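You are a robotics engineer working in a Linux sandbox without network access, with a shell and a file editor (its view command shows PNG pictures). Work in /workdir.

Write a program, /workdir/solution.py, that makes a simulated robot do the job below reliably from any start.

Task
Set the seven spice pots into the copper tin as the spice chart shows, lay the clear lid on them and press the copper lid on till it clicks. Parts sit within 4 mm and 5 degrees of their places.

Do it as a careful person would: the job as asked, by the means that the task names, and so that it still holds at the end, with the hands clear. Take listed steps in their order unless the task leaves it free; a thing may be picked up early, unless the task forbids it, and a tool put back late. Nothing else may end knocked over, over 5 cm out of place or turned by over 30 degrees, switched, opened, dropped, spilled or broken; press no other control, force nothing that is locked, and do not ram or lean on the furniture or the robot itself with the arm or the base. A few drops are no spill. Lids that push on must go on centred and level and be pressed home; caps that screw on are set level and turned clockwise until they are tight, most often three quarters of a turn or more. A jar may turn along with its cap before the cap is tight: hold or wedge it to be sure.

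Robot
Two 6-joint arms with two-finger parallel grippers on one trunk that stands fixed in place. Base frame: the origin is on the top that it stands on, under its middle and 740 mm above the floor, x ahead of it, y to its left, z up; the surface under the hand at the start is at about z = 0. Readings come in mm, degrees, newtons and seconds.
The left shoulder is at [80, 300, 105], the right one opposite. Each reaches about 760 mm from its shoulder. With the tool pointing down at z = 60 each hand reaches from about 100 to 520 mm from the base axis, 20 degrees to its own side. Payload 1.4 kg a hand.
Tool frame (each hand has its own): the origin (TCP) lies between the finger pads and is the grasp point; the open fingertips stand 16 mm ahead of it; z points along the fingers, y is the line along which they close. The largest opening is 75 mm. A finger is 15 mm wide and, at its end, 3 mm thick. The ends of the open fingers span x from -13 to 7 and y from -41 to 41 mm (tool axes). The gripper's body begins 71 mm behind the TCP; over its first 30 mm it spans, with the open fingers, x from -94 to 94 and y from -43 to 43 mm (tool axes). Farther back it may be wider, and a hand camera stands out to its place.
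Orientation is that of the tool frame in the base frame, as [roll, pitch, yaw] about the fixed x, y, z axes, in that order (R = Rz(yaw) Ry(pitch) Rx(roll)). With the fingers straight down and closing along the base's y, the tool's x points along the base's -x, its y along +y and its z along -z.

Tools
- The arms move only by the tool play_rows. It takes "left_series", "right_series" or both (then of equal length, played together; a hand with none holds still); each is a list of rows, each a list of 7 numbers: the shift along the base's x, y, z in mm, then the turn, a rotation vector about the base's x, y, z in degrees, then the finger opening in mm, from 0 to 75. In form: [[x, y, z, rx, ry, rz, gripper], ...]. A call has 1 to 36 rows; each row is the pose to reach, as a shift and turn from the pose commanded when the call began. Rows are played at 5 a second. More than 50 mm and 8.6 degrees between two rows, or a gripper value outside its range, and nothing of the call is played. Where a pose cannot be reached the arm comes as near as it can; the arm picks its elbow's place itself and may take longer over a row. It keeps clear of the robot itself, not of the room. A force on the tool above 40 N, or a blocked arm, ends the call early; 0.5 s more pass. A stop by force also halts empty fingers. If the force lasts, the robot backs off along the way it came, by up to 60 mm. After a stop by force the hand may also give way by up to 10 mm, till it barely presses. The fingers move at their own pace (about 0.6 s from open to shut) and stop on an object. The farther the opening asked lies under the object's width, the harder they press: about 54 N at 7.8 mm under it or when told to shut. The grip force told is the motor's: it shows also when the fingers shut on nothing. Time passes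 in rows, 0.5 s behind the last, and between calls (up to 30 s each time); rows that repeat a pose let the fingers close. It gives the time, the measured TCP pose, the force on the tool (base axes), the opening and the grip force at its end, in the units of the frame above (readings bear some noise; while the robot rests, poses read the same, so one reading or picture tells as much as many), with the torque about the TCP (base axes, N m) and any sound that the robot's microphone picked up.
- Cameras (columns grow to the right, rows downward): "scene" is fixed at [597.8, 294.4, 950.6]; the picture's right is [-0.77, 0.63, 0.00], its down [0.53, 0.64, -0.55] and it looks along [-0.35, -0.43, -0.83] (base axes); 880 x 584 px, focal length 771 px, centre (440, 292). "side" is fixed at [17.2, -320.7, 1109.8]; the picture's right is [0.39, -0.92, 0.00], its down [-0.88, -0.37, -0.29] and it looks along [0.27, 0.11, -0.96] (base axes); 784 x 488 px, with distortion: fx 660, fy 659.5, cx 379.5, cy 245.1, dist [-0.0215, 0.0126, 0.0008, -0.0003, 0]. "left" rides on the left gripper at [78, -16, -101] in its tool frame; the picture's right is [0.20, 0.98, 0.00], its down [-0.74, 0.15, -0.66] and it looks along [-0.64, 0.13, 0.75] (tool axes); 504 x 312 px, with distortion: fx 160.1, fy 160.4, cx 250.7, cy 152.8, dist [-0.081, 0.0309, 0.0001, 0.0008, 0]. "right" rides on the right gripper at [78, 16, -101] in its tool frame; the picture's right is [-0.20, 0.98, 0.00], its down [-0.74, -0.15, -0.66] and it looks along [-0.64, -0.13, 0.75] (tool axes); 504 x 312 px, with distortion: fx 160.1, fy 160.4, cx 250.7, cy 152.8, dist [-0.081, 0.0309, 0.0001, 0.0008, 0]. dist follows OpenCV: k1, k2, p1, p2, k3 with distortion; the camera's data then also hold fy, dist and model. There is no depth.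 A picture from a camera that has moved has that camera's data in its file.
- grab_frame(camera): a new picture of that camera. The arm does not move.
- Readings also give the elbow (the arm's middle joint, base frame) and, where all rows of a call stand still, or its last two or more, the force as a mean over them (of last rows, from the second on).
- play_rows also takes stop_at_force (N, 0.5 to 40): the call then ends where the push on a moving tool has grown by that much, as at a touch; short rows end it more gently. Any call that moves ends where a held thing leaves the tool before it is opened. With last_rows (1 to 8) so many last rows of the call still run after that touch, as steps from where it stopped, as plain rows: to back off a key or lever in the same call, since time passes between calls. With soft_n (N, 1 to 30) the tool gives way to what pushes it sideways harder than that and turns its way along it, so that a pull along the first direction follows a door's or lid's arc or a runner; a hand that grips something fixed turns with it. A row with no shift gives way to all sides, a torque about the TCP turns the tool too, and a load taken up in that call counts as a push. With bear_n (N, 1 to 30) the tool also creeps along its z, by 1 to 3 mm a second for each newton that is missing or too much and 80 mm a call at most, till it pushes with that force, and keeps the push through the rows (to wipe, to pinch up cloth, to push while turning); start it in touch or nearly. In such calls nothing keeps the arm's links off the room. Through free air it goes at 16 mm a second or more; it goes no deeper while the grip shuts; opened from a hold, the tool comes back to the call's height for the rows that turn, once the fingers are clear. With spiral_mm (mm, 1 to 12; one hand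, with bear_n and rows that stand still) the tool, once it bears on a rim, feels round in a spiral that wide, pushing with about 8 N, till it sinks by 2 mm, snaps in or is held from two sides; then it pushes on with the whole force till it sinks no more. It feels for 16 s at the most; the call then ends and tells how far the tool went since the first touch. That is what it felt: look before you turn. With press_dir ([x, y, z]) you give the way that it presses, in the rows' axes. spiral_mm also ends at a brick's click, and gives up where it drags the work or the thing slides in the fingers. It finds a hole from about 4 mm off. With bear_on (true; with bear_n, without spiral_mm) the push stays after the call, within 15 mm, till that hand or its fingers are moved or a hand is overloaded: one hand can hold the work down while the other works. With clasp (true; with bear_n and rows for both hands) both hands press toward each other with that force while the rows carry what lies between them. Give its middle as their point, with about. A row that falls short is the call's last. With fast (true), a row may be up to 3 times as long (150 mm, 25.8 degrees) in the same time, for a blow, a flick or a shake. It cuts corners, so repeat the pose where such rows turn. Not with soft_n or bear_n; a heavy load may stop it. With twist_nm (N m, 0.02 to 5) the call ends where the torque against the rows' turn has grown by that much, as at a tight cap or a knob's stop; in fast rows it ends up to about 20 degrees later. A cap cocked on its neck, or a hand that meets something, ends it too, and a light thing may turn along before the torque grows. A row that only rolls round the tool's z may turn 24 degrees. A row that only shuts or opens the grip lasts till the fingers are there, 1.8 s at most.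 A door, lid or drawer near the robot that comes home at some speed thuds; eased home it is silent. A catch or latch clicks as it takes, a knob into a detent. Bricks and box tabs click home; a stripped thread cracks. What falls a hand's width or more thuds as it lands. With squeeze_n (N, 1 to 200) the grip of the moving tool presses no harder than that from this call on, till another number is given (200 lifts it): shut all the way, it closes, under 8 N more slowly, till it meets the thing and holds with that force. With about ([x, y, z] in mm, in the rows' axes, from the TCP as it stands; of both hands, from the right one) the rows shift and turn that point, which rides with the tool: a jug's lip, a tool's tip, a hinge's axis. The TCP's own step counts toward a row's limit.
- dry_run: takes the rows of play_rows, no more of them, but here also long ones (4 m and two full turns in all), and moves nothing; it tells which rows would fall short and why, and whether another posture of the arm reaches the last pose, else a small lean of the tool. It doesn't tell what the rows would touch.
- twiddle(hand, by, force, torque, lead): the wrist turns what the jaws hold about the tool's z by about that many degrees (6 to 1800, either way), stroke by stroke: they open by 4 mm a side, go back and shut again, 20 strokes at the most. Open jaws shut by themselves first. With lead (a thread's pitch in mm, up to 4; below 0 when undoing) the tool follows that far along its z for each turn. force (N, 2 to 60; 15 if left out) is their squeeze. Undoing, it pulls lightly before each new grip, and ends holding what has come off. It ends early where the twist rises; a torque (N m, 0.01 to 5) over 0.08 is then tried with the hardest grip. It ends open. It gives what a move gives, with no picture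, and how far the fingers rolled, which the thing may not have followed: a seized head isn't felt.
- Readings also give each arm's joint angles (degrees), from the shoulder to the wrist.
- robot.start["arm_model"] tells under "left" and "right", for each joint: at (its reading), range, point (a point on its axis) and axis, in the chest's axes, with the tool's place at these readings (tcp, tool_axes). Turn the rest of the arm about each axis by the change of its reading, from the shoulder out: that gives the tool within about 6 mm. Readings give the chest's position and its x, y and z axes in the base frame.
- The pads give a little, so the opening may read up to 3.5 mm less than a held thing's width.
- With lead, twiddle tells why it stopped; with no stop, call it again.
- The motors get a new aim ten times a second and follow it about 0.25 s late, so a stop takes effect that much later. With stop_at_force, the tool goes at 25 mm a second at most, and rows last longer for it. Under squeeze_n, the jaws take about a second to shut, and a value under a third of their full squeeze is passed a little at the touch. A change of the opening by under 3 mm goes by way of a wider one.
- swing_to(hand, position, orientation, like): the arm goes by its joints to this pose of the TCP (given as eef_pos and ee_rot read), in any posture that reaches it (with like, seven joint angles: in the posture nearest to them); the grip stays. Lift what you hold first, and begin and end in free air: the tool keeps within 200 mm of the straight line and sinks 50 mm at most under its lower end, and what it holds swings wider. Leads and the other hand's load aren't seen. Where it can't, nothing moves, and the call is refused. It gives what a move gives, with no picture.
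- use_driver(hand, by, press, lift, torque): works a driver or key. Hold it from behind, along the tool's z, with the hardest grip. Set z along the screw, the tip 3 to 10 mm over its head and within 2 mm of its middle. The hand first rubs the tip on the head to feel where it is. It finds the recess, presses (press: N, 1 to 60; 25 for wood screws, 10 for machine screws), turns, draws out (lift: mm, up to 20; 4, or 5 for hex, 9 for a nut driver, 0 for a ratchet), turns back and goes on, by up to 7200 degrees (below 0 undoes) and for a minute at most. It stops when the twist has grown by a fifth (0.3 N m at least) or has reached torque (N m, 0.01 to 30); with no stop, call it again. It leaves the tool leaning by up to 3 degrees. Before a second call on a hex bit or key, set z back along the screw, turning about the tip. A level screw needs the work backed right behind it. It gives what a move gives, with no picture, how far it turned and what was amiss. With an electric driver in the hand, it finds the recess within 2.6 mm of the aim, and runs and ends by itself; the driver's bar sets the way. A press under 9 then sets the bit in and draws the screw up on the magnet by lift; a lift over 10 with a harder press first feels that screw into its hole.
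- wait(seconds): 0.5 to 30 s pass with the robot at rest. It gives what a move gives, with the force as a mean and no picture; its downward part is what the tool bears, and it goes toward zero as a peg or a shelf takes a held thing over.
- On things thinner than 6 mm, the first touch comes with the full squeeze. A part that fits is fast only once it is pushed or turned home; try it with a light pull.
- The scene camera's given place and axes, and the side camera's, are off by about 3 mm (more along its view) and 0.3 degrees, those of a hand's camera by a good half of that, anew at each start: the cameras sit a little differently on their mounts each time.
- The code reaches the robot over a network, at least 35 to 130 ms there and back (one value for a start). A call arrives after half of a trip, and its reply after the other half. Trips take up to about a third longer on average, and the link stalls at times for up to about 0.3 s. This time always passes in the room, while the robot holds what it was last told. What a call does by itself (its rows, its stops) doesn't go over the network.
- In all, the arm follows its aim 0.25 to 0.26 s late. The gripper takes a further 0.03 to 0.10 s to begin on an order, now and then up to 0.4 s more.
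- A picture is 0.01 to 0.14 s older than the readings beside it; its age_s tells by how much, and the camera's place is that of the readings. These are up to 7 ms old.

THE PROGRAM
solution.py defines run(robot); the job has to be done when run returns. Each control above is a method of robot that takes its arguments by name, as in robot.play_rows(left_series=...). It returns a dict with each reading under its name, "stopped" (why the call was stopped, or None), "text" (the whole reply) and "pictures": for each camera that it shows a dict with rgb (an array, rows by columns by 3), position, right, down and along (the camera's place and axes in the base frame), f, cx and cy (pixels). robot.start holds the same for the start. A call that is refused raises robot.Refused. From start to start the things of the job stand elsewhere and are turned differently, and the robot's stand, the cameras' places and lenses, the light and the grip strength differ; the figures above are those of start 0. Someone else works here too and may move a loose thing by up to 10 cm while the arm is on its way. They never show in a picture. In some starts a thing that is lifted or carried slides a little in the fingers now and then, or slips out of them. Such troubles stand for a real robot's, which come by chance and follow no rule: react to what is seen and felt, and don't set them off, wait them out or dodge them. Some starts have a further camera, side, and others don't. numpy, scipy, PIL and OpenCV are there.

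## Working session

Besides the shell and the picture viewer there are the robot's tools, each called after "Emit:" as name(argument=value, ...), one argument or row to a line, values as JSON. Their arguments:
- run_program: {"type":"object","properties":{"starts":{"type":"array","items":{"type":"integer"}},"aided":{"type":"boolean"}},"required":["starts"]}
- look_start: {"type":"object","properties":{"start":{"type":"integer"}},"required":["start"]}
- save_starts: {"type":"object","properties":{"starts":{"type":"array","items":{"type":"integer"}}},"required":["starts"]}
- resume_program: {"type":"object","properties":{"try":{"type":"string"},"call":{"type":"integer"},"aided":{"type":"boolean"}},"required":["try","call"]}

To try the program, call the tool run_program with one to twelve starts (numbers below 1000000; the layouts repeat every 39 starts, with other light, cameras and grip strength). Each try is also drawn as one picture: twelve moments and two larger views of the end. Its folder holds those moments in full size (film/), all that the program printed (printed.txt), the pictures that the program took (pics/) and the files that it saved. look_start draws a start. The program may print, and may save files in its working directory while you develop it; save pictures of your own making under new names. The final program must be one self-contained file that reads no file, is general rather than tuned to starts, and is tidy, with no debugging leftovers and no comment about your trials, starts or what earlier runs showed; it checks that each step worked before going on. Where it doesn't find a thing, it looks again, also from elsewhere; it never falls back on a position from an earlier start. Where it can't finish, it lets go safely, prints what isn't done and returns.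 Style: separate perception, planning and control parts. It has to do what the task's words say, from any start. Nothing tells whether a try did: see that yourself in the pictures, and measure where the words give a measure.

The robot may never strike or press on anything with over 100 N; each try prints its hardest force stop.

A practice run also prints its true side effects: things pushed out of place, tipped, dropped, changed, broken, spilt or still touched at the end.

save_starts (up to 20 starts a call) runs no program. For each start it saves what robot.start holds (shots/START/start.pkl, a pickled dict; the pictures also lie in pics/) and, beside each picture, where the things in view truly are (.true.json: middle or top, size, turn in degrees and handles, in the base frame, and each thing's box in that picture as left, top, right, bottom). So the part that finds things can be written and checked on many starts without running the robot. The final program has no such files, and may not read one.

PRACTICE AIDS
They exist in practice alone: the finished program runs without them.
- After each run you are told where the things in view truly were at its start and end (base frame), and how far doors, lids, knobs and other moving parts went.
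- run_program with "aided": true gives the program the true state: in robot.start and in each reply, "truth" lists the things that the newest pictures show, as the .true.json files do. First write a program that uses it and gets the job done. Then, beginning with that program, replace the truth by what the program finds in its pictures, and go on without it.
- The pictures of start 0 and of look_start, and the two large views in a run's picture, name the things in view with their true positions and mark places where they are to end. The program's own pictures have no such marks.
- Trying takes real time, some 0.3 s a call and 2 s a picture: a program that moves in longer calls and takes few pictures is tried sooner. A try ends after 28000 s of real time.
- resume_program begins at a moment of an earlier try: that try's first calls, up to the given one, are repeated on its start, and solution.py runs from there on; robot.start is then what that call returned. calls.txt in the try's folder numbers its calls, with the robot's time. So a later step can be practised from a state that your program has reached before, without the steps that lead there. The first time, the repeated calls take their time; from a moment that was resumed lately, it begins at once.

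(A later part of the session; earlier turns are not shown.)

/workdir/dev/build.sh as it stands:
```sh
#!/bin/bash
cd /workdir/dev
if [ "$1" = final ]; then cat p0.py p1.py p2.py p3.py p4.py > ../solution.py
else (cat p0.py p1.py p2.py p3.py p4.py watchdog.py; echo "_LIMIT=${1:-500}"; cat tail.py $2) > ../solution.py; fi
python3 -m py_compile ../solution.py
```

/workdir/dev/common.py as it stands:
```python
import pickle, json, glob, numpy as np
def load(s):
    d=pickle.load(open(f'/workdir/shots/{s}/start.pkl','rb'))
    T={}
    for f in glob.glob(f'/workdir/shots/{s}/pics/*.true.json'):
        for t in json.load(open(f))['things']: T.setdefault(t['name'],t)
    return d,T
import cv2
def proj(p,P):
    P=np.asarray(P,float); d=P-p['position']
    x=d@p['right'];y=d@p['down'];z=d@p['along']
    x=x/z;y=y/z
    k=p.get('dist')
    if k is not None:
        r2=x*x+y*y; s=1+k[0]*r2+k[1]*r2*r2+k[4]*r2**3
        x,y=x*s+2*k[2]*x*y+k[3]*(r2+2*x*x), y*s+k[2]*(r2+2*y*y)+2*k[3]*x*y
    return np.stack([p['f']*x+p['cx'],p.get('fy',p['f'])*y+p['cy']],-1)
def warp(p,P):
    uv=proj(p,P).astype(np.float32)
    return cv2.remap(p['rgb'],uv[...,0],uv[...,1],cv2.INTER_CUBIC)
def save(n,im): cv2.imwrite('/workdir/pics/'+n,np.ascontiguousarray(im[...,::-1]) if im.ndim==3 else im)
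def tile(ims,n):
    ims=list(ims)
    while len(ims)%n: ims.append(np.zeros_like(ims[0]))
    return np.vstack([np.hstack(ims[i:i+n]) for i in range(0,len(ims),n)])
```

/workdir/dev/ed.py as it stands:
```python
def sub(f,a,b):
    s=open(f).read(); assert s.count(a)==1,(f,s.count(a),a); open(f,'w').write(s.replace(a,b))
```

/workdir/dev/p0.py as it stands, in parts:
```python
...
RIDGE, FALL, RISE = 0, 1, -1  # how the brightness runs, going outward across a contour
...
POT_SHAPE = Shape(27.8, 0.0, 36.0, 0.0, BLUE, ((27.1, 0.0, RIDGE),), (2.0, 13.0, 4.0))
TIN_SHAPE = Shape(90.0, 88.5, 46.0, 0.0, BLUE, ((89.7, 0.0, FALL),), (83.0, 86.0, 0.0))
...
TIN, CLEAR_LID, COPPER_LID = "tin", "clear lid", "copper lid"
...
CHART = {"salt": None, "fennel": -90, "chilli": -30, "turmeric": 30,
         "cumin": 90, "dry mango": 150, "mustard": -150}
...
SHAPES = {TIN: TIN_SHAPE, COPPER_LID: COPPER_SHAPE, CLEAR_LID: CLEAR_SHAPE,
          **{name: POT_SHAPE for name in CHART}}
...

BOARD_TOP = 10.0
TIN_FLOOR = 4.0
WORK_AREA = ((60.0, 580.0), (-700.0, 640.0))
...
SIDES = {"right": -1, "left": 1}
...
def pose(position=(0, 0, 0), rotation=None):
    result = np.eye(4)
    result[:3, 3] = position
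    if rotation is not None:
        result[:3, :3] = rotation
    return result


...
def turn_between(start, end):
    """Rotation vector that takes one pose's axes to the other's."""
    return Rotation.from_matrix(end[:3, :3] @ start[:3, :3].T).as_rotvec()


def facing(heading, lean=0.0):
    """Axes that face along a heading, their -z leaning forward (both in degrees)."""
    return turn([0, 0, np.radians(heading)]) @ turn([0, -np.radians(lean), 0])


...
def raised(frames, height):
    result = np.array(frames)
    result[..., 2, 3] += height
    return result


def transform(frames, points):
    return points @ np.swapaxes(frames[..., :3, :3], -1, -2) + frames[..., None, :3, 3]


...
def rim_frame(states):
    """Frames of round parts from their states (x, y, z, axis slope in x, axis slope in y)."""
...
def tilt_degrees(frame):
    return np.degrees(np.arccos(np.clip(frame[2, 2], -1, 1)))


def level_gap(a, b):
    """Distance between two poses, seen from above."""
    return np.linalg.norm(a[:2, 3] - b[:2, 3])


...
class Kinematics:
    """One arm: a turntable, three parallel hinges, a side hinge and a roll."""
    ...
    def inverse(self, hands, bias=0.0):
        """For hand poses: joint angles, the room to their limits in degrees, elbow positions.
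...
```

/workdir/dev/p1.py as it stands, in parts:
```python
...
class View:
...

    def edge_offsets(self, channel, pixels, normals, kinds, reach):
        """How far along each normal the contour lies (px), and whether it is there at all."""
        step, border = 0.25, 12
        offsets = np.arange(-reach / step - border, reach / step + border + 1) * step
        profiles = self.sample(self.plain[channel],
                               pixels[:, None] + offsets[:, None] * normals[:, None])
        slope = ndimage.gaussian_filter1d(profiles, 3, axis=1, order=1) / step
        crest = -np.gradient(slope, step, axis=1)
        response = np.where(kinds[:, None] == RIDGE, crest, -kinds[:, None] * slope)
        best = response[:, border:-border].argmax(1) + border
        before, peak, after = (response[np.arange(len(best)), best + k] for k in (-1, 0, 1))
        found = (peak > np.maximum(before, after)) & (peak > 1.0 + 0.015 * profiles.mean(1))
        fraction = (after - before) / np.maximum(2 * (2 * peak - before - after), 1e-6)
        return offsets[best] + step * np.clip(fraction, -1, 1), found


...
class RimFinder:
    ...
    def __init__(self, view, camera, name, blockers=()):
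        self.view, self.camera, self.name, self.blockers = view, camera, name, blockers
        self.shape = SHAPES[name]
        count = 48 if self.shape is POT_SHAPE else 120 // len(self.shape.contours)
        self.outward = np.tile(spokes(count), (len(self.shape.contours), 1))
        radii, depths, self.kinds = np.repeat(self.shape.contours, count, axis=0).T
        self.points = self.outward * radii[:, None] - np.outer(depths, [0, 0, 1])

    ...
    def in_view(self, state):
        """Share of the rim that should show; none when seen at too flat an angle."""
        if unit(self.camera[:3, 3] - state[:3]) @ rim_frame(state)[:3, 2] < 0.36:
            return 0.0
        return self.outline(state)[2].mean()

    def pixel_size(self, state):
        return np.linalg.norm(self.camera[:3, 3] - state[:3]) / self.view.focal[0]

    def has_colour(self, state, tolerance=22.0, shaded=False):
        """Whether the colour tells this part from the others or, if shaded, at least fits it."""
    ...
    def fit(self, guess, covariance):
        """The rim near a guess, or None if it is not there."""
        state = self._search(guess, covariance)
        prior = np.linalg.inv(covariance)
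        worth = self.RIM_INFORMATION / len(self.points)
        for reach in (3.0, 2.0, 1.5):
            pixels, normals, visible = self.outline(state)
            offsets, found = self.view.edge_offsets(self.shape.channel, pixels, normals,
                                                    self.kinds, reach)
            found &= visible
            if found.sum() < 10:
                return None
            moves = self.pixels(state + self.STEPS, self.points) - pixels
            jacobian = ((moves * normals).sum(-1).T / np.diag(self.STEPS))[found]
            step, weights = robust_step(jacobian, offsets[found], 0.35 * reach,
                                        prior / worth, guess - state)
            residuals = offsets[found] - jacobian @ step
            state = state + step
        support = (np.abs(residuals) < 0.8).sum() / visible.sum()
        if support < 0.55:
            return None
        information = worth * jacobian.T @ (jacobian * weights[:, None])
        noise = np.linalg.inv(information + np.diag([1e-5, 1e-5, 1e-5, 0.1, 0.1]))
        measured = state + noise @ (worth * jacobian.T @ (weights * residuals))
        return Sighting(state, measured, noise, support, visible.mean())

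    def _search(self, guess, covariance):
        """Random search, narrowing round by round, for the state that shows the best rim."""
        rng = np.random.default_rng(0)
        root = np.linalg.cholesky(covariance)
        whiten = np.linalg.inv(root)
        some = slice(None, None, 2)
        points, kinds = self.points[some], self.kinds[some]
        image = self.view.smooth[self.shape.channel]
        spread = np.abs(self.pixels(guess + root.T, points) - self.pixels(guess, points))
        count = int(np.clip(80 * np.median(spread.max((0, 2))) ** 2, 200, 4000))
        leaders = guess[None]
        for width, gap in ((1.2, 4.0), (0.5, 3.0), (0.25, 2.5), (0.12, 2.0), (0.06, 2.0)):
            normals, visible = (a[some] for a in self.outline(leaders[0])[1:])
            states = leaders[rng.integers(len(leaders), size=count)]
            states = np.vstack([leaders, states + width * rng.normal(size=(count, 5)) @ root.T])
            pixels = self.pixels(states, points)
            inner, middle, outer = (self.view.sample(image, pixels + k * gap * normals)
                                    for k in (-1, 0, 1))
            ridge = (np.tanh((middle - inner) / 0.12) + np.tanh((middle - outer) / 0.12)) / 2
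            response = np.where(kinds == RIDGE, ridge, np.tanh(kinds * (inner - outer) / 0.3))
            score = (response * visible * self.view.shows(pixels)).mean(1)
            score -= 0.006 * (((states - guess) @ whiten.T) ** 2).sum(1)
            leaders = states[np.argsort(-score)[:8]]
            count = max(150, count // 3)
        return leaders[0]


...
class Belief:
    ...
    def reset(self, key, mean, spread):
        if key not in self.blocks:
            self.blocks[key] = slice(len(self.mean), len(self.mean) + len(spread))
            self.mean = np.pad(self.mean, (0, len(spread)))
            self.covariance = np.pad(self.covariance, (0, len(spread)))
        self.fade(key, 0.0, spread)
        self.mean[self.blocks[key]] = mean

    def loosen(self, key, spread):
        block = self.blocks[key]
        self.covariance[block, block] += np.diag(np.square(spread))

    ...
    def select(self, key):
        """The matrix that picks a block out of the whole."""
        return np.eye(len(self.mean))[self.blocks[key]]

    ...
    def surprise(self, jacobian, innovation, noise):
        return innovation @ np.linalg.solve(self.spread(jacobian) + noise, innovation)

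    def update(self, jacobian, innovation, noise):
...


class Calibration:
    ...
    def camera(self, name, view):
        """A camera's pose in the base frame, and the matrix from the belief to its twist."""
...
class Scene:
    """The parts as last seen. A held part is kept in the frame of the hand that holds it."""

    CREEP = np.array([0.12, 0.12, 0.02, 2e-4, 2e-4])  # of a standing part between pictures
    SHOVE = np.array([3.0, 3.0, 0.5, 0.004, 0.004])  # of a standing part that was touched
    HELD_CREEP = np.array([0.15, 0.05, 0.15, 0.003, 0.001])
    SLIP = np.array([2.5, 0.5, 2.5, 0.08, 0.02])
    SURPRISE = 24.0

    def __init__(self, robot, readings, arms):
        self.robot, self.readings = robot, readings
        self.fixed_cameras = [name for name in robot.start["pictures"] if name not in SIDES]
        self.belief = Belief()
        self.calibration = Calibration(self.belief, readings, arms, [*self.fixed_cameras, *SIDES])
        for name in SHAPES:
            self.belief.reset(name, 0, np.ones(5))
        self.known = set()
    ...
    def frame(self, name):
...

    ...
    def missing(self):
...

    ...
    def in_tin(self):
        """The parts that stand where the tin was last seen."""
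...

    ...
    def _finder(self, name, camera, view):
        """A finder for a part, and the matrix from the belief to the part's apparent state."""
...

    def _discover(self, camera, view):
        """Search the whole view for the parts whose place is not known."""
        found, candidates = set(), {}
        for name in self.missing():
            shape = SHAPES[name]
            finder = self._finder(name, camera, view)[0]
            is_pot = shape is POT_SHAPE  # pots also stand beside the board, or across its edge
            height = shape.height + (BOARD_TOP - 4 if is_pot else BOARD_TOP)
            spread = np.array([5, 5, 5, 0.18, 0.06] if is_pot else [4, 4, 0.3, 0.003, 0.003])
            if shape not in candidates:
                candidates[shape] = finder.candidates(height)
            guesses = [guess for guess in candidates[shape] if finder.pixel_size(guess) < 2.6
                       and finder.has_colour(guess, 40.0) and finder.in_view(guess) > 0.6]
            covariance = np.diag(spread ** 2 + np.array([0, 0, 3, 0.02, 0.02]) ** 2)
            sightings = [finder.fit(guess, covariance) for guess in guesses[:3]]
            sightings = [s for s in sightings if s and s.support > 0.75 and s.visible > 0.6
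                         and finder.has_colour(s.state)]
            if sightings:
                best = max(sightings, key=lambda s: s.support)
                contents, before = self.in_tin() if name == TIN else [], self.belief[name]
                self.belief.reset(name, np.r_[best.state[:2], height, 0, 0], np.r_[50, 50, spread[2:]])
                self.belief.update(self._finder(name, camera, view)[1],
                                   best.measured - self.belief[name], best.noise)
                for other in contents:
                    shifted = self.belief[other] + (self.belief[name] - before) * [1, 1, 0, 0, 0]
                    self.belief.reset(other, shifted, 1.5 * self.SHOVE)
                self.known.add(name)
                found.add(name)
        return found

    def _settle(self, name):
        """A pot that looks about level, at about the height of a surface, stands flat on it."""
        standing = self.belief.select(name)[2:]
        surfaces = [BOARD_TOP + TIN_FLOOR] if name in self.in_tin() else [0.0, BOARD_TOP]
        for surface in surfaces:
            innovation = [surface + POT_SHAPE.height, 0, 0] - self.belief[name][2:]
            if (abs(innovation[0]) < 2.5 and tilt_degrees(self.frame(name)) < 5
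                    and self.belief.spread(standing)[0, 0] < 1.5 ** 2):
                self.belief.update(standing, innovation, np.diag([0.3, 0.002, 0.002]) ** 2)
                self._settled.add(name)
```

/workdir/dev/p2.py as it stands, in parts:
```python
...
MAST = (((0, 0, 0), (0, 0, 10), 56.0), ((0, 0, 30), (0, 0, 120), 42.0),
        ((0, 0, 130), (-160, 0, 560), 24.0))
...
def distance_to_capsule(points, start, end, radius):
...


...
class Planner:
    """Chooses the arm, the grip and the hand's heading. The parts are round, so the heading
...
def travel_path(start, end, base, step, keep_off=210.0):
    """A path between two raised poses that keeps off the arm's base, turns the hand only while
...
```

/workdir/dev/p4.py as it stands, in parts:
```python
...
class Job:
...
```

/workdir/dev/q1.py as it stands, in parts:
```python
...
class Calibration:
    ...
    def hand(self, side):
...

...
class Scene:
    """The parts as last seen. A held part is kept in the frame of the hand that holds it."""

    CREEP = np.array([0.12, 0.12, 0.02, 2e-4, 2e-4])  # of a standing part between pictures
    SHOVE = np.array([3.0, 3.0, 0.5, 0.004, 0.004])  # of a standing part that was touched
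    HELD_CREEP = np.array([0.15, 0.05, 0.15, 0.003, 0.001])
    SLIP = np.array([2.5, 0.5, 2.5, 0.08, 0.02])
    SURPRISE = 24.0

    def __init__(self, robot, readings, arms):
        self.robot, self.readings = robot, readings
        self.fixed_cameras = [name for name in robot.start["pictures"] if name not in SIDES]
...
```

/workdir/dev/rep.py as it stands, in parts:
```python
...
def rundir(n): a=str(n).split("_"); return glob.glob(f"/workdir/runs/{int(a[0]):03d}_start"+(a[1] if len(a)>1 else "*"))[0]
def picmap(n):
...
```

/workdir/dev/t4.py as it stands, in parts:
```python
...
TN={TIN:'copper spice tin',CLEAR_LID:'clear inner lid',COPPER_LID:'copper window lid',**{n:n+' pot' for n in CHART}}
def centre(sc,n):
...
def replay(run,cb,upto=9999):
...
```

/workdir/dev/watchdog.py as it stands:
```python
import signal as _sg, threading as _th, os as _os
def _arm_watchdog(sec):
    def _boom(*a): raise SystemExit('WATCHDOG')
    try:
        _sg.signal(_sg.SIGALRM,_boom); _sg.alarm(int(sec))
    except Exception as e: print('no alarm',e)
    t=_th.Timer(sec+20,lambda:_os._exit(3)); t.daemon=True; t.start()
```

```bash
cd /workdir/dev; cat > m1.py <<'E'
from rep import *
for r in ('11','12_10','12_13','12_5'):
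  start,log=pickle.load(open(rundir(r)+'/log.pkl','rb')); p=None
  for i,(k,kw,o) in enumerate(log):
    if k!='play_rows': continue
    x=[l for l in o['text'].split('\n') if not l.startswith(('left_','right_','chest','clock')) and 'allow a turn' not in l]
    q=[l[:24] for l in x]
    if q!=p and x and i<250: print(r,i+1,[l[:150] for l in x],o['left_eef_pos'],o['left_ee_rot'])
    p=q
E
python3 m1.py; head -8 ../runs/012_start5/log.txt | tail -6 | cut -c1-250
```

```text
11 189 ['stopped in row 7 (left hand): the held thing left the tool; the commanded pose is now the measured one'] [446.9, 155.0, 95.0] [178.2, 10.4, 75.6]
12_5 23 ['the left forearm leant on something, up to 18 N', 'stops so far: 1', 'stopped in row 7 (left hand): the arm was blocked (forearm on something outside); the commanded pose is now the measured one'] [274.5, 429.5, 148.7] [-171.8, 6.6, -145.7]
12_5 24 ['the left forearm leant on something, up to 5 N', 'stops so far: 1'] [274.0, 430.0, 148.7] [-172.2, 6.5, -145.6]
12_5 35 ['the left forearm leant on something, up to 6 N', 'stops so far: 1', 'stopped in row 9 (right hand): the held thing left the tool; the commanded pose is now the measured one'] [273.6, 429.2, 148.8] [-172.1, 6.4, -145.6]
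12_5 38 ['stops so far: 1'] [273.5, 429.2, 148.8] [-172.1, 6.3, -145.6]
12_5 216 ['the left forearm leant on something, up to 14 N', 'stops so far: 1'] [252.4, 431.5, 156.8] [-173.0, 7.0, -140.3]
12_5 250 ["right hand out of reach, approached as far as the arm can: row 3 (row 3: the arm would meet the robot's body; short by 4.0 mm and 0.0 degrees)", 'the left forearm leant on something, up to 14 N', 'stops so far: 1'] [252.5, 431.3, 156.9] [-172.9, 7.0, -140.2]
  1 t4.4 l n11 [-158.7  153.    25.2    3.1   -7.6   39.8   75. ]  [249.2, 435.1, 151.7] F [7.9, -13.3, 4.4] w 73.5 
  2 look scene cle,cop,cum,dry,fen,sal,tin,tur 
  3 look side chi,cle,cum,dry,fen,mus,sal,tin,tur 
  4 t7.2 r n8 [-74.9 167.2   6.   -0.1   0.2   0.2  75. ]  [320.7, -129.1, 135.0] F [-1.4, -0.8, -0.5] w 74.9 
  5 look right chi,cop,sal,tin,tur 
  6 t10.9 r n14 [-145.6  101.8   -3.4    0.3   -2.4   64.2   75. ]  [177.9, -26.7, 133.6] F [-0.6, -1.5, -1.5] w 74.9 
```

View /workdir/runs/012_start5/pics/002_scene.png

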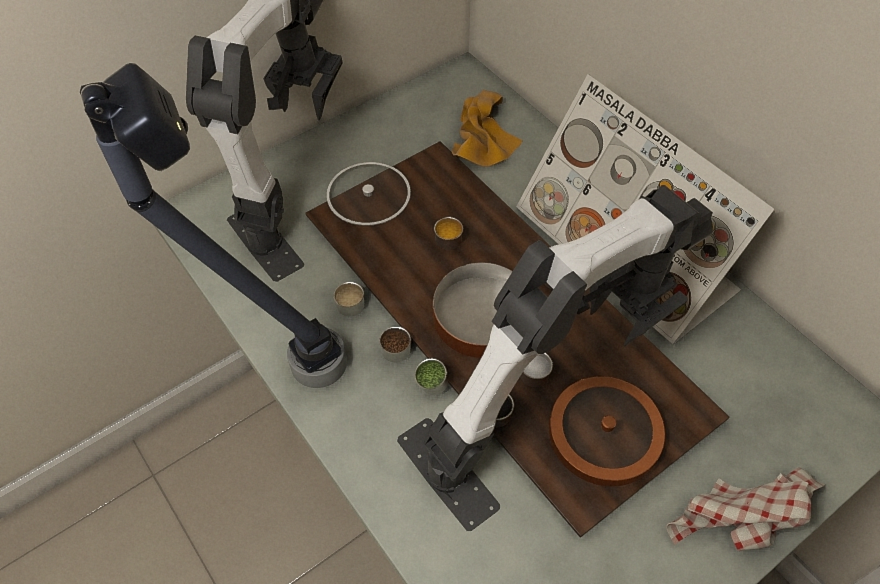

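```bash
cd /workdir/dev; cat > m1.py <<'E'
from common import *
ims=[]
o=[]
for s in range(39):
    d,T=load(s); by=T['teak board']['centre'][1]
    P=[t for n,t in T.items() if 'pot' in n or 'lid' in n or 'tin' in n]
    o.append((s,int(by),int(max(t['centre'][1] for t in P)),int(min(t['centre'][1] for t in P))))
print(sorted(o,key=lambda a:a[1]))
for s in [sorted(o,key=lambda a:a[1])[i][0] for i in (0,1,5,38)]:
    d,T=load(s); X,Y=np.meshgrid(np.arange(850,-150,-4.),np.arange(800,-800,-4.),indexing='ij')
    im=warp(d['pictures']['scene'],np.stack([X,Y,0*X],-1))
    for y in range(300,800,100): cv2.line(im,((800-y)//4,0),((800-y)//4,250),(255,0,0) if y==500 else (0,0,255),1)
    cv2.putText(im,f'{s} {T["teak board"]["centre"]}',(130,15),0,.5,(255,255,0)); ims.append(im)
save('a4.png',cv2.resize(tile(ims,2),None,fx=1.3,fy=1.3))
E
python3 m1.py
```

```text
[(0, -200, 129, -505), (6, -200, 100, -511), (19, -200, 194, -492), (21, -200, 181, -531), (23, -200, 136, -505), (37, -200, 115, -553), (31, -112, 253, -447), (11, -107, 248, -412), (3, -100, 212, -405), (5, -100, 275, -405), (9, -100, 247, -405), (17, -100, 200, -405), (22, -100, 277, -405), (25, -100, 168, -405), (28, -100, 207, -405), (20, -88, 287, -425), (27, -50, 309, -416), (33, -2, 343, -307), (1, 0, 345, -310), (2, 0, 366, -304), (4, 0, 357, -304), (7, 0, 324, -343), (10, 0, 351, -333), (12, 0, 374, -315), (13, 0, 393, -307), (14, 0, 384, -305), (15, 0, 368, -305), (18, 0, 337, -322), (26, 0, 381, -305), (30, 0, 346, -316), (32, 0, 329, -312), (34, 0, 361, -305), (35, 0, 328, -306), (36, 0, 312, -305), (24, 50, 406, -260), (8, 100, 439, -205), (16, 100, 438, -205), (38, 100, 430, -205), (29, 110, 443, -195)]
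```

View /workdir/pics/a4.png

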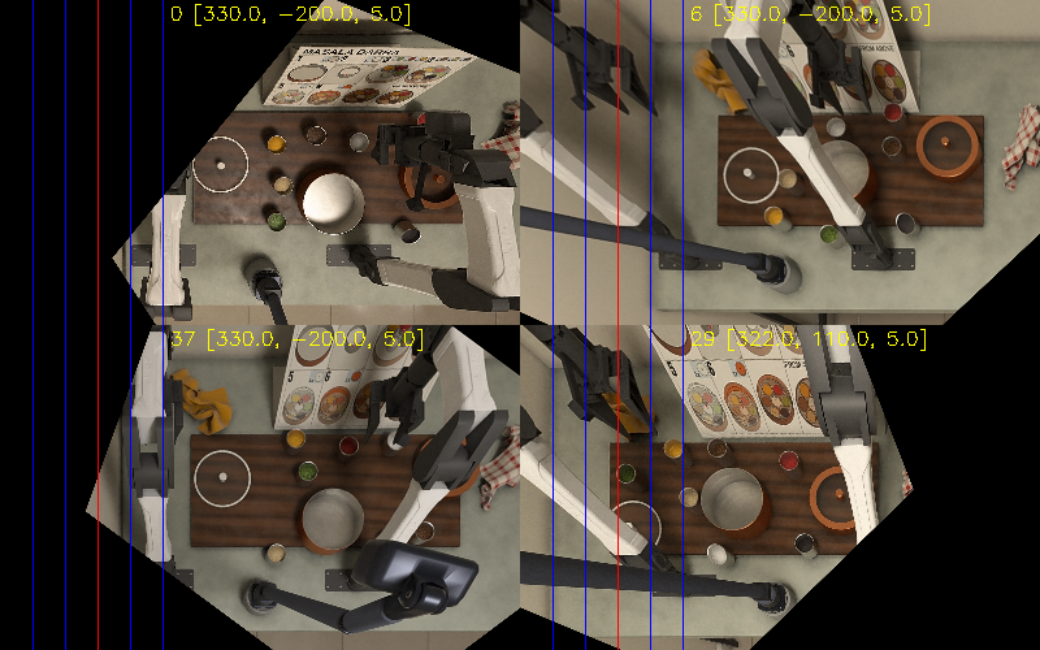

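```bash
cd /workdir/dev; cat > m1.py <<'E'
from common import *
a=[]
for s in range(39):
    d,T=load(s); by=T['teak board']['centre'][1]
    P=[t['centre'][1] for n,t in T.items() if 'pot' in n or 'lid' in n or 'tin' in n]
    a.append((np.mean(P)-by,T['copper spice tin']['centre'][1]-by,T['teak board']['centre'][0],len(P)))
print(np.min(a,0),np.max(a,0))
E
python3 m1.py; cat > e4.py <<'E'

def _run(robot):
    job=Job(robot); rd=job.scene.readings; rng=np.random.default_rng(int(robot.start['pictures']['scene']['rgb'].sum())%10000); out=[]; t0=_tm.time()
    for it in range(6000):
        if _tm.time()-t0>100: break
        side=['right','left'][it%2]; k=job.planner.arms[side]; sg=SIDES[side]; u=rng.random()
        if u<0.7:
            r=rng.uniform(70,170); az=np.radians(rng.uniform(-70,80))*-sg; p=k.base+r*np.array([np.cos(az),np.sin(az)])
        elif u<0.85: p=np.array([rng.uniform(90,140),rng.uniform(-100,100)])
        else: p=np.array([rng.uniform(105,200),-sg*rng.uniform(130,300)])
        h=pose([*p,35],facing(rng.uniform(-180,180),rng.choice([0,10,20,28,36,-12,-24,-36,-48])))
        q,room,el=k.inverse(np.array([h,raised(h,75)]))
        if room.min()<1: continue
        o=rd.hand(side); path=travel_path(o,raised(h,75),k.base,38)
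        path=[path[int(i)] for i in np.linspace(0,len(path)-1,9)[1:]]+[raised(h,z) for z in np.arange(70,-1,-5)]
        rows=[[*map(float,p[:3,3]-o[:3,3]),*map(float,np.degrees(turn_between(o,p))),74.] for p in path]
        if np.abs(np.diff(np.array(rows)[:,3:6],axis=0)).max()>120: continue
        try: rep=robot.r.dry_run(**{side+'_series':rows})
        except robot.Refused as e: rep={'text':'REF '+str(e)}
        out.append((side,np.array(path),{a:b for a,b in rep.items() if a!='pictures'}))
    _pk.dump(out,open('dry.pkl','wb')); print(len(out))
E
./build.sh 200 e4.py
```

```text
[-61.8 -15.  314.   10. ] [ 39.7  81.  330.   10. ]
```

Emit:
run_program(
  starts=[5],
  aided=true,
)

```text
start 5: the program ran to its end; ended at 29 s after 471 calls; force stops 0; side effects: none; picture: runs/013_start5/film.png
truly, at the start (base frame, mm): copper spice tin middle [290.0, -100.0, 33.0], turned -90.0 degrees; salt pot middle [288.0, -250.0, 28.0], turned -90.0 degrees; turmeric pot middle [349.0, 80.0, 28.0], turned 14.0 degrees; chilli pot middle [454.0, -119.0, 28.0], turned 146.0 degrees; fennel pot middle [137.0, -154.0, 23.0], turned -56.0 degrees; mustard pot middle [186.0, -269.0, 28.0], turned -4.0 degrees; dry mango pot middle [113.0, 71.0, 18.0], turned -138.0 degrees; cumin pot middle [125.0, -60.0, 18.0], turned 48.0 degrees; clear inner lid middle [291.0, 275.0, 19.0], turned -132.0 degrees; copper window lid middle [310.0, -405.0, 32.0], turned -90.0 degrees; saffron napkin middle [596.0, 291.0, 18.0], its own corners [[677.0, 376.0, 1.0], [582.0, 344.0, 1.0], [526.0, 293.0, 1.0], [648.0, 209.0, 2.0]], 30% lying open; teak board middle [330.0, -100.0, 5.0], turned -90.0 degrees; spice chart middle [618.0, -136.0, 133.0], turned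 -88.0 degrees; red checked tea towel middle [409.0, -645.0, 27.0], its own corners [[535.0, -681.0, 5.0], [433.0, -644.0, 1.0], [270.0, -605.0, 3.0], [407.0, -572.0, 1.0]], 18% lying open
truly, at the end (base frame, mm): copper spice tin middle [290.0, -100.0, 33.0], turned -90.0 degrees; salt pot middle [288.0, -250.0, 28.0], turned -90.0 degrees; turmeric pot middle [349.0, 80.0, 28.0], turned 14.0 degrees; chilli pot middle [454.0, -119.0, 28.0], turned 146.0 degrees; fennel pot middle [137.0, -154.0, 23.0], turned -56.0 degrees; mustard pot middle [186.0, -269.0, 28.0], turned -4.0 degrees; dry mango pot middle [113.0, 71.0, 18.0], turned -138.0 degrees; cumin pot middle [125.0, -60.0, 18.0], turned 48.0 degrees; clear inner lid middle [291.0, 275.0, 19.0], turned -132.0 degrees; copper window lid middle [310.0, -405.0, 32.0], turned -90.0 degrees; saffron napkin middle [596.0, 291.0, 18.0], its own corners [[677.0, 376.0, 1.0], [582.0, 344.0, 1.0], [526.0, 293.0, 1.0], [648.0, 209.0, 2.0]], 30% lying open; teak board middle [330.0, -100.0, 5.0], turned -90.0 degrees; spice chart middle [618.0, -136.0, 133.0], turned -88.0 degrees; red checked tea towel middle [409.0, -645.0, 27.0], its own corners [[535.0, -681.0, 5.0], [433.0, -644.0, 1.0], [270.0, -605.0, 3.0], [407.0, -572.0, 1.0]], 18% lying open
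471
real 100 cpu 5
```

```bash
cd /workdir/dev; python3 - <<'E'
import pickle,glob
D=pickle.load(open(glob.glob('/workdir/runs/013*/dry.pkl')[0],'rb'))
print(D[0][2]); 
for d in D[1:9]: print(d[2]['text'][:420].replace('\n',' | '))
E
```

```text
{'stopped': None, 'text': "right hand would fall short: row 17, 18, 19, 20, 21, 22, 23 (row 17: the arm would meet the robot's body; short by 6.0 mm and 0.0 degrees; no clear posture reaches the last pose from here; it does with the tool turned by [-14.0, 5.0, 0.0] degrees about the base axes)", 'right hand would fall short': "row 17, 18, 19, 20, 21, 22, 23 (row 17: the arm would meet the robot's body; short by 6.0 mm and 0.0 degrees; no clear posture reaches the last pose from here; it does with the tool turned by [-14.0, 5.0, 0.0] degrees about the base axes)", 'truth': [{'name': 'copper spice tin', 'centre': [290.0, -100.0, 33.0], 'size': [180.0, 180.0, 46.0], 'yaw': -90.0, 'tilt': 0, 'foot_top_z': [10.0, 56.0]}, {'name': 'salt pot', 'centre': [288.0, -250.0, 28.0], 'size': [56.0, 55.0, 36.0], 'yaw': -90.0, 'tilt': 0, 'foot_top_z': [10.0, 46.0]}, {'name': 'turmeric pot', 'centre': [349.0, 80.0, 28.0], 'size': [56.0, 55.0, 36.0], 'yaw': 14.0, 'tilt': 0, 'foot_top_z': [10.0, 46.0]}, {'name': 'chilli pot', 'centre': [454.0, -119.0, 28.0], 'size': [56.0, 55.0, 36.0], 'yaw': 146.0, 'tilt': 0, 'foot_top_z': [10.0, 46.0]}, {'name': 'fennel pot', 'centre': [137.0, -154.0, 23.0], 'size': [56.0, 55.0, 36.0], 'yaw': -56.0, 'tilt': 13, 'foot_top_z': [-3.0, 50.0]}, {'name': 'mustard pot', 'centre': [186.0, -269.0, 28.0], 'size': [56.0, 55.0, 36.0], 'yaw': -4.0, 'tilt': 0, 'foot_top_z': [10.0, 46.0]}, {'name': 'dry mango pot', 'centre': [113.0, 71.0, 18.0], 'size': [56.0, 55.0, 36.0], 'yaw': -138.0, 'tilt': 0, 'foot_top_z': [0.0, 36.0]},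 {'name': 'cumin pot', 'centre': [125.0, -60.0, 18.0], 'size': [56.0, 55.0, 36.0], 'yaw': 48.0, 'tilt': 0, 'foot_top_z': [0.0, 36.0]}, {'name': 'clear inner lid', 'centre': [291.0, 275.0, 19.0], 'size': [171.0, 171.0, 17.0], 'yaw': -132.0, 'tilt': 0, 'foot_top_z': [10.0, 27.0]}, {'name': 'copper window lid', 'centre': [310.0, -405.0, 32.0], 'size': [187.0, 187.0, 43.0], 'yaw': -90.0, 'tilt': 0, 'foot_top_z': [10.0, 53.0]}, {'name': 'saffron napkin', 'centre': [596.0, 291.0, 18.0], 'corners': [[492.0, 246.0, 23.0], [571.0, 185.0, 8.0], [692.0, 331.0, 1.0], [677.0, 376.0, 1.0]], 'top_z': 56.0, 'own_corners': [[677.0, 376.0, 1.0], [582.0, 344.0, 1.0], [526.0, 293.0, 1.0], [648.0, 209.0, 2.0]], 'lies_open': 0.3}, {'name': 'teak board', 'centre': [330.0, -100.0, 5.0], 'size': [820.0, 340.0, 10.0], 'yaw': -90.0, 'tilt': 0, 'foot_top_z': [0.0, 10.0]}, {'name': 'spice chart', 'centre': [618.0, -136.0, 133.0], 'size': [420.0, 193.0, 265.0], 'yaw': -88.0, 'tilt': 0, 'foot_top_z': [0.0, 265.0]}, {'name': 'red checked tea towel', 'centre': [409.0, -645.0, 27.0], 'corners': [[270.0, -605.0, 3.0], [430.0, -705.0, 56.0], [535.0, -681.0, 5.0], [278.0, -577.0, 14.0]], 'top_z': 82.0, 'own_corners': [[535.0, -681.0, 5.0], [433.0, -644.0, 1.0], [270.0, -605.0, 3.0], [407.0, -572.0, 1.0]], 'lies_open': 0.18}]}
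left hand would fall short: row 8, 9, 10, 11, 12, 13, 14, 15, 16, 17, 18, 19, 20, 21, 22, 23 (row 8: the arm would meet the other arm; short by 14.0 mm and 1.0 degrees; no clear posture reaches the last pose from here)
every row is in reach
every row is in reach
every row is in reach
left hand would fall short: row 8, 9, 10, 11, 12, 13, 14, 15, 16, 17, 18, 19, 20, 21, 22, 23 (row 8: the arm would meet the robot's body; short by 12.0 mm and 0.0 degrees; no clear posture reaches the last pose from here)
right hand would fall short: row 8, 9, 10, 11, 12, 13, 14, 15, 16, 17, 18, 19, 20, 21, 22, 23 (row 8: the arm would meet the robot's body; short by 28.0 mm and 0.0 degrees; no clear posture reaches the last pose from here)
every row is in reach
right hand would fall short: row 17, 18, 19, 20, 21, 22, 23 (row 17: the arm would meet the robot's body; short by 4.0 mm and 0.0 degrees; no clear posture reaches the last pose from here)
```

```bash
cd /workdir/dev; cat > t7.py <<'E'
from t4 import *
import re,collections
exec(open('p2.py').read())
D=pickle.load(open(rundir(13)+'/dry.pkl','rb')); d,_=pickle.load(open(rundir(13)+'/log.pkl','rb')); K={s:Kinematics(d,s) for s in SIDES}
H=[];Y=[];E=[];B=[];Q=[];why=collections.Counter()
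for side,path,rep in D:
    t=rep['text']; bad=set(); m=re.search(r'short: row ([\d, ]+) \(row \d+: ([^;]*)',t)
    if m:
        bad=set(map(int,m[1].split(','))); why[m[2]]+=1
        if 'body' not in m[2]: continue
    q,room,el=K[side].inverse(path)
    for i in range(8,23): H.append(path[i]);Y.append(i+1 not in bad);E.append(el[i]);B.append(K[side].base);Q.append(q[i])
H,Y,E,B,Q=map(np.array,(H,Y,E,B,Q)); print(why,len(Y),Y.mean())
near=np.linalg.norm(H[:,:2,3]-B,axis=1)<172; mast=~near&(np.abs(H[:,1,3])<=100)
def report(g,tag):
    for n,m in(('own',near),('mast',mast),('other',~near&~mast)):
        print(tag,n,m.sum(),'ok gap pct',np.percentile(g[m&Y],[0,1,5,20]) if (m&Y).any() else '','bad',np.percentile(g[m&~Y],[80,95,99,100]) if (m&~Y).any() else '',(m&~Y).sum())
P=transform(H,Planner.BULK); B3=np.c_[B,np.full(len(B),105)]
caps=[*MAST,(B3[:,None],E[:,None],45.)]+[(np.r_[a.base,0],np.r_[a.base,105],52.) for a in K.values()]
report(np.min([distance_to_capsule(P,*c).min(-1) for c in caps],0),'old')
# hand as spheres
names='bx0 bx1 bz br by cx cz cr wx wz wr fr baseR baseH upR up0 upX'.split()
x0=np.array([20,65,85,32,20,-82,102,28,45,190,35,3,52,105,45,0,0.])
az=np.arctan2(*(H[:,:2,3]+(H[:,:3,:3]@K['left']._wrist)[:,:2]-B).T[::-1]); U=np.c_[np.cos(az),np.sin(az),0*az]
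def gap(x,m):
    p=dict(zip(names,x)); sg=np.sign(B[m,1])
    S=[(p[k],s*p['by'],p['bz'],p['br']) for k in('bx0','bx1') for s in(1,-1)]+[(p['cx'],0,p['cz'],p['cr']),(p['wx'],0,p['wz'],p['wr'])]+[(0,s*38,-14,p['fr']) for s in(1,-1)]
    S=np.array(S); P=transform(H[m],S[:,:3]); P[:,4]+=-16*sg[:,None]*H[m,:3,1]
    b=np.c_[B[m],np.zeros(m.sum())][:,None]
    g1=distance_to_capsule(P,b,b+[0,0,p['baseH']],p['baseR']); g2=distance_to_capsule(P,b+[0,0,105+p['up0']]+U[m,None]*p['upX'],E[m,None],p['upR'])
    return (np.minimum(g1,g2)-S[:,3]).min(1)
from scipy.optimize import minimize
f=lambda x: np.logaddexp(0,-np.where(Y[near],1,-1)*gap(x,near)/2).mean()+2e-5*((x-x0)**2).sum()
r=minimize(f,x0,method='L-BFGS-B',options=dict(eps=.05,maxiter=150)); print(r.fun,dict(zip(names,r.x.round().tolist()))); g=gap(r.x,near|True); report(g,'new'); print(((g>0)!=Y)[near].mean())
E
OMP_NUM_THREADS=1 timeout 250 python3 t7.py
```

```text
Counter({"the arm would meet the robot's body": 250, 'the arm would meet the other arm': 7, 'joint 4 at its end (1 is at the shoulder)': 7, 'joint 6 at its end (1 is at the shoulder)': 3}) 6810 0.5814977973568282
old own 5445 ok gap pct [-39.2 -26.6 -11.2  13.7] bad [ 3.  14.3 24.2 36. ] 2693
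old mast 1260 ok gap pct [-26.3 -22.5 -14.2   1.3] bad [-20.1 -17.   -7.6  -7.6] 154
old other 105 ok gap pct [44.5 45.4 45.5 52.6] bad [45.5 45.5 45.5 45.5] 3
0.21824308046743063 {'bx0': 12.0, 'bx1': 66.0, 'bz': 69.0, 'br': 36.0, 'by': 40.0, 'cx': -90.0, 'cz': 109.0, 'cr': 18.0, 'wx': 45.0, 'wz': 190.0, 'wr': 35.0, 'fr': 15.0, 'baseR': 62.0, 'baseH': 91.0, 'upR': 41.0, 'up0': -5.0, 'upX': 4.0}
new own 5445 ok gap pct [-12.3  -5.2  -0.8   7.9] bad [-8.2  0.9 12.6 28.1] 2693
new mast 1260 ok gap pct [36.4 42.1 60.8 93.2] bad [201.1 207.  211.4 211.9] 154
new other 105 ok gap pct [174.3 175.5 178.7 184.5] bad [193.1 193.3 193.4 193.4] 3
0.05913682277318641
```

```bash
cd /workdir/dev; python3 - <<'E'
s=open('t7.py').read()
s=s.replace("for i in range(8,23): H","for i in [i for i in range(8,23) if not bad or i+1<min(bad) or (i+1<=min(bad)+1 and min(bad)>8) or (i==22 and 'no clear' in t)]: H")
s=s[:s.index('# hand as')]+'''
x0=np.array([12,40,69,30, 66,40,69,30, -85,10,105,24, 0,38,-10,8, 20,45,30,18, 0,5,130,40, 60,5,120,35,  60,95,42,0,  50,10,30,120.])
az=np.arctan2(*(H[:,:2,3]+(H[:,:3,:3]@K['left']._wrist)[:,:2]-B).T[::-1]); U=np.c_[np.cos(az),np.sin(az),0*az]
def gap(x):
    S=x[:28].reshape(-1,4); S=np.vstack([S,S*[1,-1,1,1]]); P=transform(H,S[:,:3]); b=np.c_[B,np.zeros(len(B))][:,None]; p=x[28:]
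    G=[distance_to_capsule(P,b,b+[0,0,p[1]],p[0]),distance_to_capsule(P,b+[0,0,105]+U[:,None]*p[3],E[:,None],p[2]),distance_to_capsule(P,(0,0,-5),(0,0,p[5]),p[4]),distance_to_capsule(P,(0,0,0),(0,0,p[7]),p[6])]
    return (np.min(G,0)-S[:,3]).min(1)
from scipy.optimize import minimize
w=np.where(Y,1,3.)*(near|mast)
f=lambda x: (w*np.logaddexp(0,-np.where(Y,1,-1)*gap(x)/2)).mean()+1e-5*((x-x0)**2).sum()
r=minimize(f,x0,method='L-BFGS-B',options=dict(eps=.05,maxiter=60)); print(r.fun,r.x[:28].reshape(-1,4).round().tolist(),r.x[28:].round()); g=gap(r.x); report(g,'new'); print(((g>0)!=Y)[near].mean(),K['left']._wrist)
'''
open('t7.py','w').write(s)
E
OMP_NUM_THREADS=1 timeout 250 python3 t7.py; cat t3.py
```

```text
Counter({"the arm would meet the robot's body": 250, 'the arm would meet the other arm': 7, 'joint 4 at its end (1 is at the shoulder)': 7, 'joint 6 at its end (1 is at the shoulder)': 3}) 4452 0.889487870619946
old own 3201 ok gap pct [-39.2 -26.6 -11.2  13.7] bad [11.4 20.4 34.8 36. ] 449
old mast 1146 ok gap pct [-26.3 -22.5 -14.2   1.3] bad [-17.6  -7.6  -7.6  -7.6] 40
old other 105 ok gap pct [44.5 45.4 45.5 52.6] bad [45.5 45.5 45.5 45.5] 3
0.44399931489894284 [[2.0, 50.0, 63.0, 23.0], [62.0, 40.0, 59.0, 28.0], [-94.0, 2.0, 131.0, 22.0], [-8.0, 41.0, -7.0, 6.0], [24.0, 44.0, 32.0, 19.0], [-0.0, 5.0, 130.0, 40.0], [60.0, 5.0, 120.0, 34.0]] [ 68.  79.  27.  29.  50.  10.  25. 118.]
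new own 3201 ok gap pct [-18.5  -7.9  -2.6   5.6] bad [-0.6  9.1 21.8 29.4] 449
new mast 1146 ok gap pct [-15.1  -4.7   3.   18.6] bad [-0.1 11.3 26.4 28. ] 40
new other 105 ok gap pct [80.6 82.4 83.4 87.4] bad [82.9 83.5 83.6 83.6] 3
0.10684161199625117 [ 44.    0.  166.3]
from t1 import *
exec(open('p2.py').read())
def truth_scene(s):
    d,T=load(s); sc,rd=mk(d)
    for n in SHAPES:
        t=T[TN[n]]; sh=SHAPES[n]; a=np.radians(t['tilt']); ax=np.array([-np.sin(a),0,np.cos(a)])
        sc.belief.reset(n,np.r_[t['centre']-ax*(sh.knob-sh.height)/2,ax[:2]/ax[2]],np.ones(5)); sc.known.add(n)
    return sc,Planner(sc,sc.calibration.arms)
if __name__=='__main__':
  for s in range(int(sys.argv[1]),39,2):
    sc,pl=truth_scene(s); o=f'{s}:'; t=time.time()
    for n in [*CHART,CLEAR_LID,COPPER_LID]:
        tg=place_of(n,sc.frame(TIN))
        for k in range(3):
            p=pl.plan(n,tg)
            if p is None: o+=f' {n[:3]} NONE'; break
            o+=f' {n[:3]} {p.side[0]}{np.degrees(np.arcsin(p.grasp[2,0])):.0f}/{p.cost:.1f}'
            if p.stopover is None: break
            o+='>>'; sc.belief.reset(n,rim_state(p.stopover),np.ones(5))
        sc.belief.reset(n,rim_state(tg),np.ones(5))
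    print(o,round(time.time()-t))
```

```bash
cd /workdir/dev; cp p1.py old1.py; cat > x.py <<'E'
from ed import sub
sub('p0.py','''BOARD_TOP = 10.0
''','''PALE = "salt"  # as bright as the steel around it, so its rim shows only faintly

BOARD_TOP = 10.0
BOARD_EDGE_BAND = (100.0, 180.0)  # x within which a pot may stand across the board's near edge
''')
sub('p1.py',"response = np.where(kinds[:, None] == RIDGE, crest, -kinds[:, None] * slope)","""line = np.hypot(np.abs(crest) if faint else np.maximum(crest, 0), (0.6 if faint else 0.4) * slope)
        response = np.where(kinds[:, None] == RIDGE, line, -kinds[:, None] * slope)""")
sub('p1.py',"def edge_offsets(self, channel, pixels, normals, kinds, reach):","def edge_offsets(self, channel, pixels, normals, kinds, reach, faint):")
sub('p1.py',"found = (peak > np.maximum(before, after)) & (peak > 1.0 + 0.015 * profiles.mean(1))","""threshold = (0.7 if faint else 1.0) * (1.0 + 0.015 * profiles.mean(1))
        found = (peak > np.maximum(before, after)) & (peak > threshold)""")
sub('p1.py',"self.kinds, reach)","self.kinds, reach, self.faint)")
sub('p1.py',"        self.shape = SHAPES[name]\n","        self.shape, self.faint = SHAPES[name], name == PALE\n")
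sub('p1.py',"            response = np.where(kinds == RIDGE, ridge,","""            if self.faint:
                ridge = np.maximum(ridge, 0.4 * np.tanh(np.abs(inner - outer) / 0.2))
            response = np.where(kinds == RIDGE, ridge,""")
sub('p1.py',"worth = self.RIM_INFORMATION / len(self.points)","worth = self.RIM_INFORMATION * (0.12 if self.faint else 1.0) / len(self.points)")
s=open('p1.py').read(); a=s.index('    def _discover(')
s=s[:a]+'''    def _discover(self, camera, view):
        """Search the whole view for the parts whose place is not known."""
        found, candidates = set(), {}
        for name in self.missing():
            shape = SHAPES[name]
            finder = self._finder(name, camera, view)[0]
            if shape not in candidates:
                candidates[shape] = finder.candidates(shape.height + BOARD_TOP - 3 * (name in CHART))
            rings = [ring for ring in candidates[shape] if finder.pixel_size(ring) < 2.6
                     and finder.has_colour(ring, 40.0) and finder.in_view(ring) > 0.6]
            best, best_support = None, 0.62 if finder.faint else 0.75
            for ring in rings[:3]:
                for rank, (guess, spread) in enumerate(self._stances(name, ring, finder.camera)):
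                    sighting = finder.fit(guess, np.diag(spread ** 2 + self.VIEW_DOUBT ** 2))
                    if (sighting and sighting.support - 0.15 * rank > best_support
                            and sighting.visible > 0.6 and finder.has_colour(sighting.state)):
                        best, best_support = (sighting, guess, spread), sighting.support - 0.15 * rank
            if best:
                self._admit(name, camera, view, *best)
                found.add(name)
        return found

    def _stances(self, name, ring, camera):
        """How a part seen as this ring may stand, as (state, spread), the likeliest way first."""

        def at_height(height):
            eye = camera[:3, 3]
            return np.r_[eye + (ring[:3] - eye) * (height - eye[2]) / (ring[2] - eye[2]), 0, 0]

        askew = (ring, np.array([5, 5, 6, 0.2, 0.12]))
        surfaces = self._surfaces(name, ring)
        if len(surfaces) > 1:
            return [askew]
        return [(at_height(surfaces[0] + SHAPES[name].height), np.r_[4, 4, self.FLAT]), askew]

    def _surfaces(self, name, state):
        """Heights of what a part at this spot may stand on."""
        if name not in CHART:
            return [BOARD_TOP]
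        if TIN in self.known and level_gap(rim_frame(state), self.frame(TIN)) < TIN_SHAPE.radius:
            return [BOARD_TOP + TIN_FLOOR]
        near, far = BOARD_EDGE_BAND
        return [0.0] * int(state[0] < far) + [BOARD_TOP] * int(state[0] > near)

    def _admit(self, name, camera, view, sighting, stance, spread):
        """Take a newly found part into the belief. What stood in the tin has moved with it."""
        contents, before = self.in_tin() if name == TIN else [], self.belief[name]
        self.belief.reset(name, np.r_[sighting.state[:2], stance[2:]], np.r_[50, 50, spread[2:]])
        self.belief.update(self._finder(name, camera, view)[1],
                           sighting.measured - self.belief[name], sighting.noise)
        for other in contents:
            shifted = self.belief[other] + (self.belief[name] - before) * [1, 1, 0, 0, 0]
            self.belief.reset(other, shifted, 1.5 * self.SHOVE)
        self.known.add(name)

    def _settle(self, name):
        """A pot that looks about level, at about the height of a surface, stands flat on it."""
        standing = self.belief.select(name)[2:]
        if tilt_degrees(self.frame(name)) > 7 or self.belief.spread(standing)[0, 0] > 2.2 ** 2:
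            return
        for surface in self._surfaces(name, self.belief[name]):
            innovation = [surface + POT_SHAPE.height, 0, 0] - self.belief[name][2:]
            if abs(innovation[0]) < 4:
                if self.belief.surprise(standing, innovation, np.diag(self.FLAT ** 2)) > 9:
                    self.belief.loosen(name, [2, 2, 3, 0.1, 0.1])
                self.belief.update(standing, innovation, np.diag(self.FLAT ** 2))
                self._settled.add(name)


'''
open('p1.py','w').write(s)
sub('p1.py',"    SURPRISE = 24.0\n","""    FLAT = np.array([0.3, 0.002, 0.002])  # height and slopes of a part that stands flat
    VIEW_DOUBT = np.array([0, 0, 2.5, 0.02, 0.02])  # what a camera's own error adds to these
    SURPRISE = 24.0
""")
E
python3 x.py; cat > t8.py <<'E'
from t4 import *
for run in sys.argv[1:]:
    E={'salt':[],'rest':[]}; S={'salt':[],'rest':[]}; ev=[]; K=[set()]; ns=[0,0]
    def cb(i,c,sc,seen,T,pic):
        ev.extend(f'-{n[:3]}@{i}' for n in K[0]-sc.known); K[0]=set(sc.known)
        if c not in SIDES or TIN not in sc.known or i<24: return
        for n in CHART:
            if n in sc.known and TN[n] in T and (n in seen or n in sc.holder):
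                e=centre(sc,n)-centre(sc,TIN)-np.subtract(T[TN[n]]['centre'],T[TN[TIN]]['centre'])
                if np.linalg.norm(centre(sc,n)[:2]-centre(sc,TIN)[:2])<80: (E if n in sc.holder else S)['salt' if n=='salt' else 'rest'].append(np.r_[np.hypot(*e[:2]),e[2],tilt_degrees(sc.frame(n))-T[TN[n]]['tilt']])
    sc=replay(run,cb)
    print(run,*[f'\n  {t} {k} n{len(v)} rms {np.sqrt(np.square(v).mean(0))} max {np.abs(v).max(0)} mz {np.mean(v,0)[1]:.1f}' for t,X in(('held',E),('stand',S)) for k,v in X.items() if v],ev)
E
export OMP_NUM_THREADS=1; (timeout 200 python3 t8.py 11 12_10 > o1.txt & timeout 200 python3 t8.py 12_13 12_5 >o2.txt; wait); cat o1.txt o2.txt
```

```text
11 
  held salt n23 rms [1.  1.3 0.9] max [1.9 2.5 2.8] mz -0.9 
  held rest n40 rms [1.2 1.1 0.9] max [2.3 2.4 2.2] mz -0.0 
  stand salt n53 rms [0.8 0.5 0. ] max [1.7 0.8 0. ] mz -0.5 
  stand rest n94 rms [0.7 0.7 0.1] max [1.6 1.  0.2] mz -0.7 []
12_10 
  held salt n5 rms [1.4 1.2 0.8] max [1.6 1.6 1. ] mz -1.1 
  stand salt n25 rms [0.8 0.7 0. ] max [1.  0.8 0. ] mz -0.7 []
12_13 
  held salt n5 rms [1.9 0.5 0.8] max [2.3 0.7 1.1] mz 0.4 
  held rest n30 rms [1.2 1.2 0.6] max [2.3 3.  1. ] mz -0.4 
  stand salt n26 rms [0.9 0.7 0. ] max [2.9 1.1 0. ] mz -0.6 
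  stand rest n83 rms [1.  1.  0.1] max [2.3 1.3 0.1] mz -1.0 ['-cum@236', '-cop@265']
12_5 
  held salt n6 rms [1.6 1.3 0.3] max [2.1 1.8 0.4] mz -1.2 
  held rest n25 rms [1.2 0.8 0.9] max [2.  2.  1.9] mz -0.1 
  stand salt n27 rms [0.7 0.6 0. ] max [1.4 1.1 0. ] mz -0.5 
  stand rest n63 rms [1.  0.9 0.1] max [1.9 1.2 0.1] mz -0.9 ['-sal@36']
```

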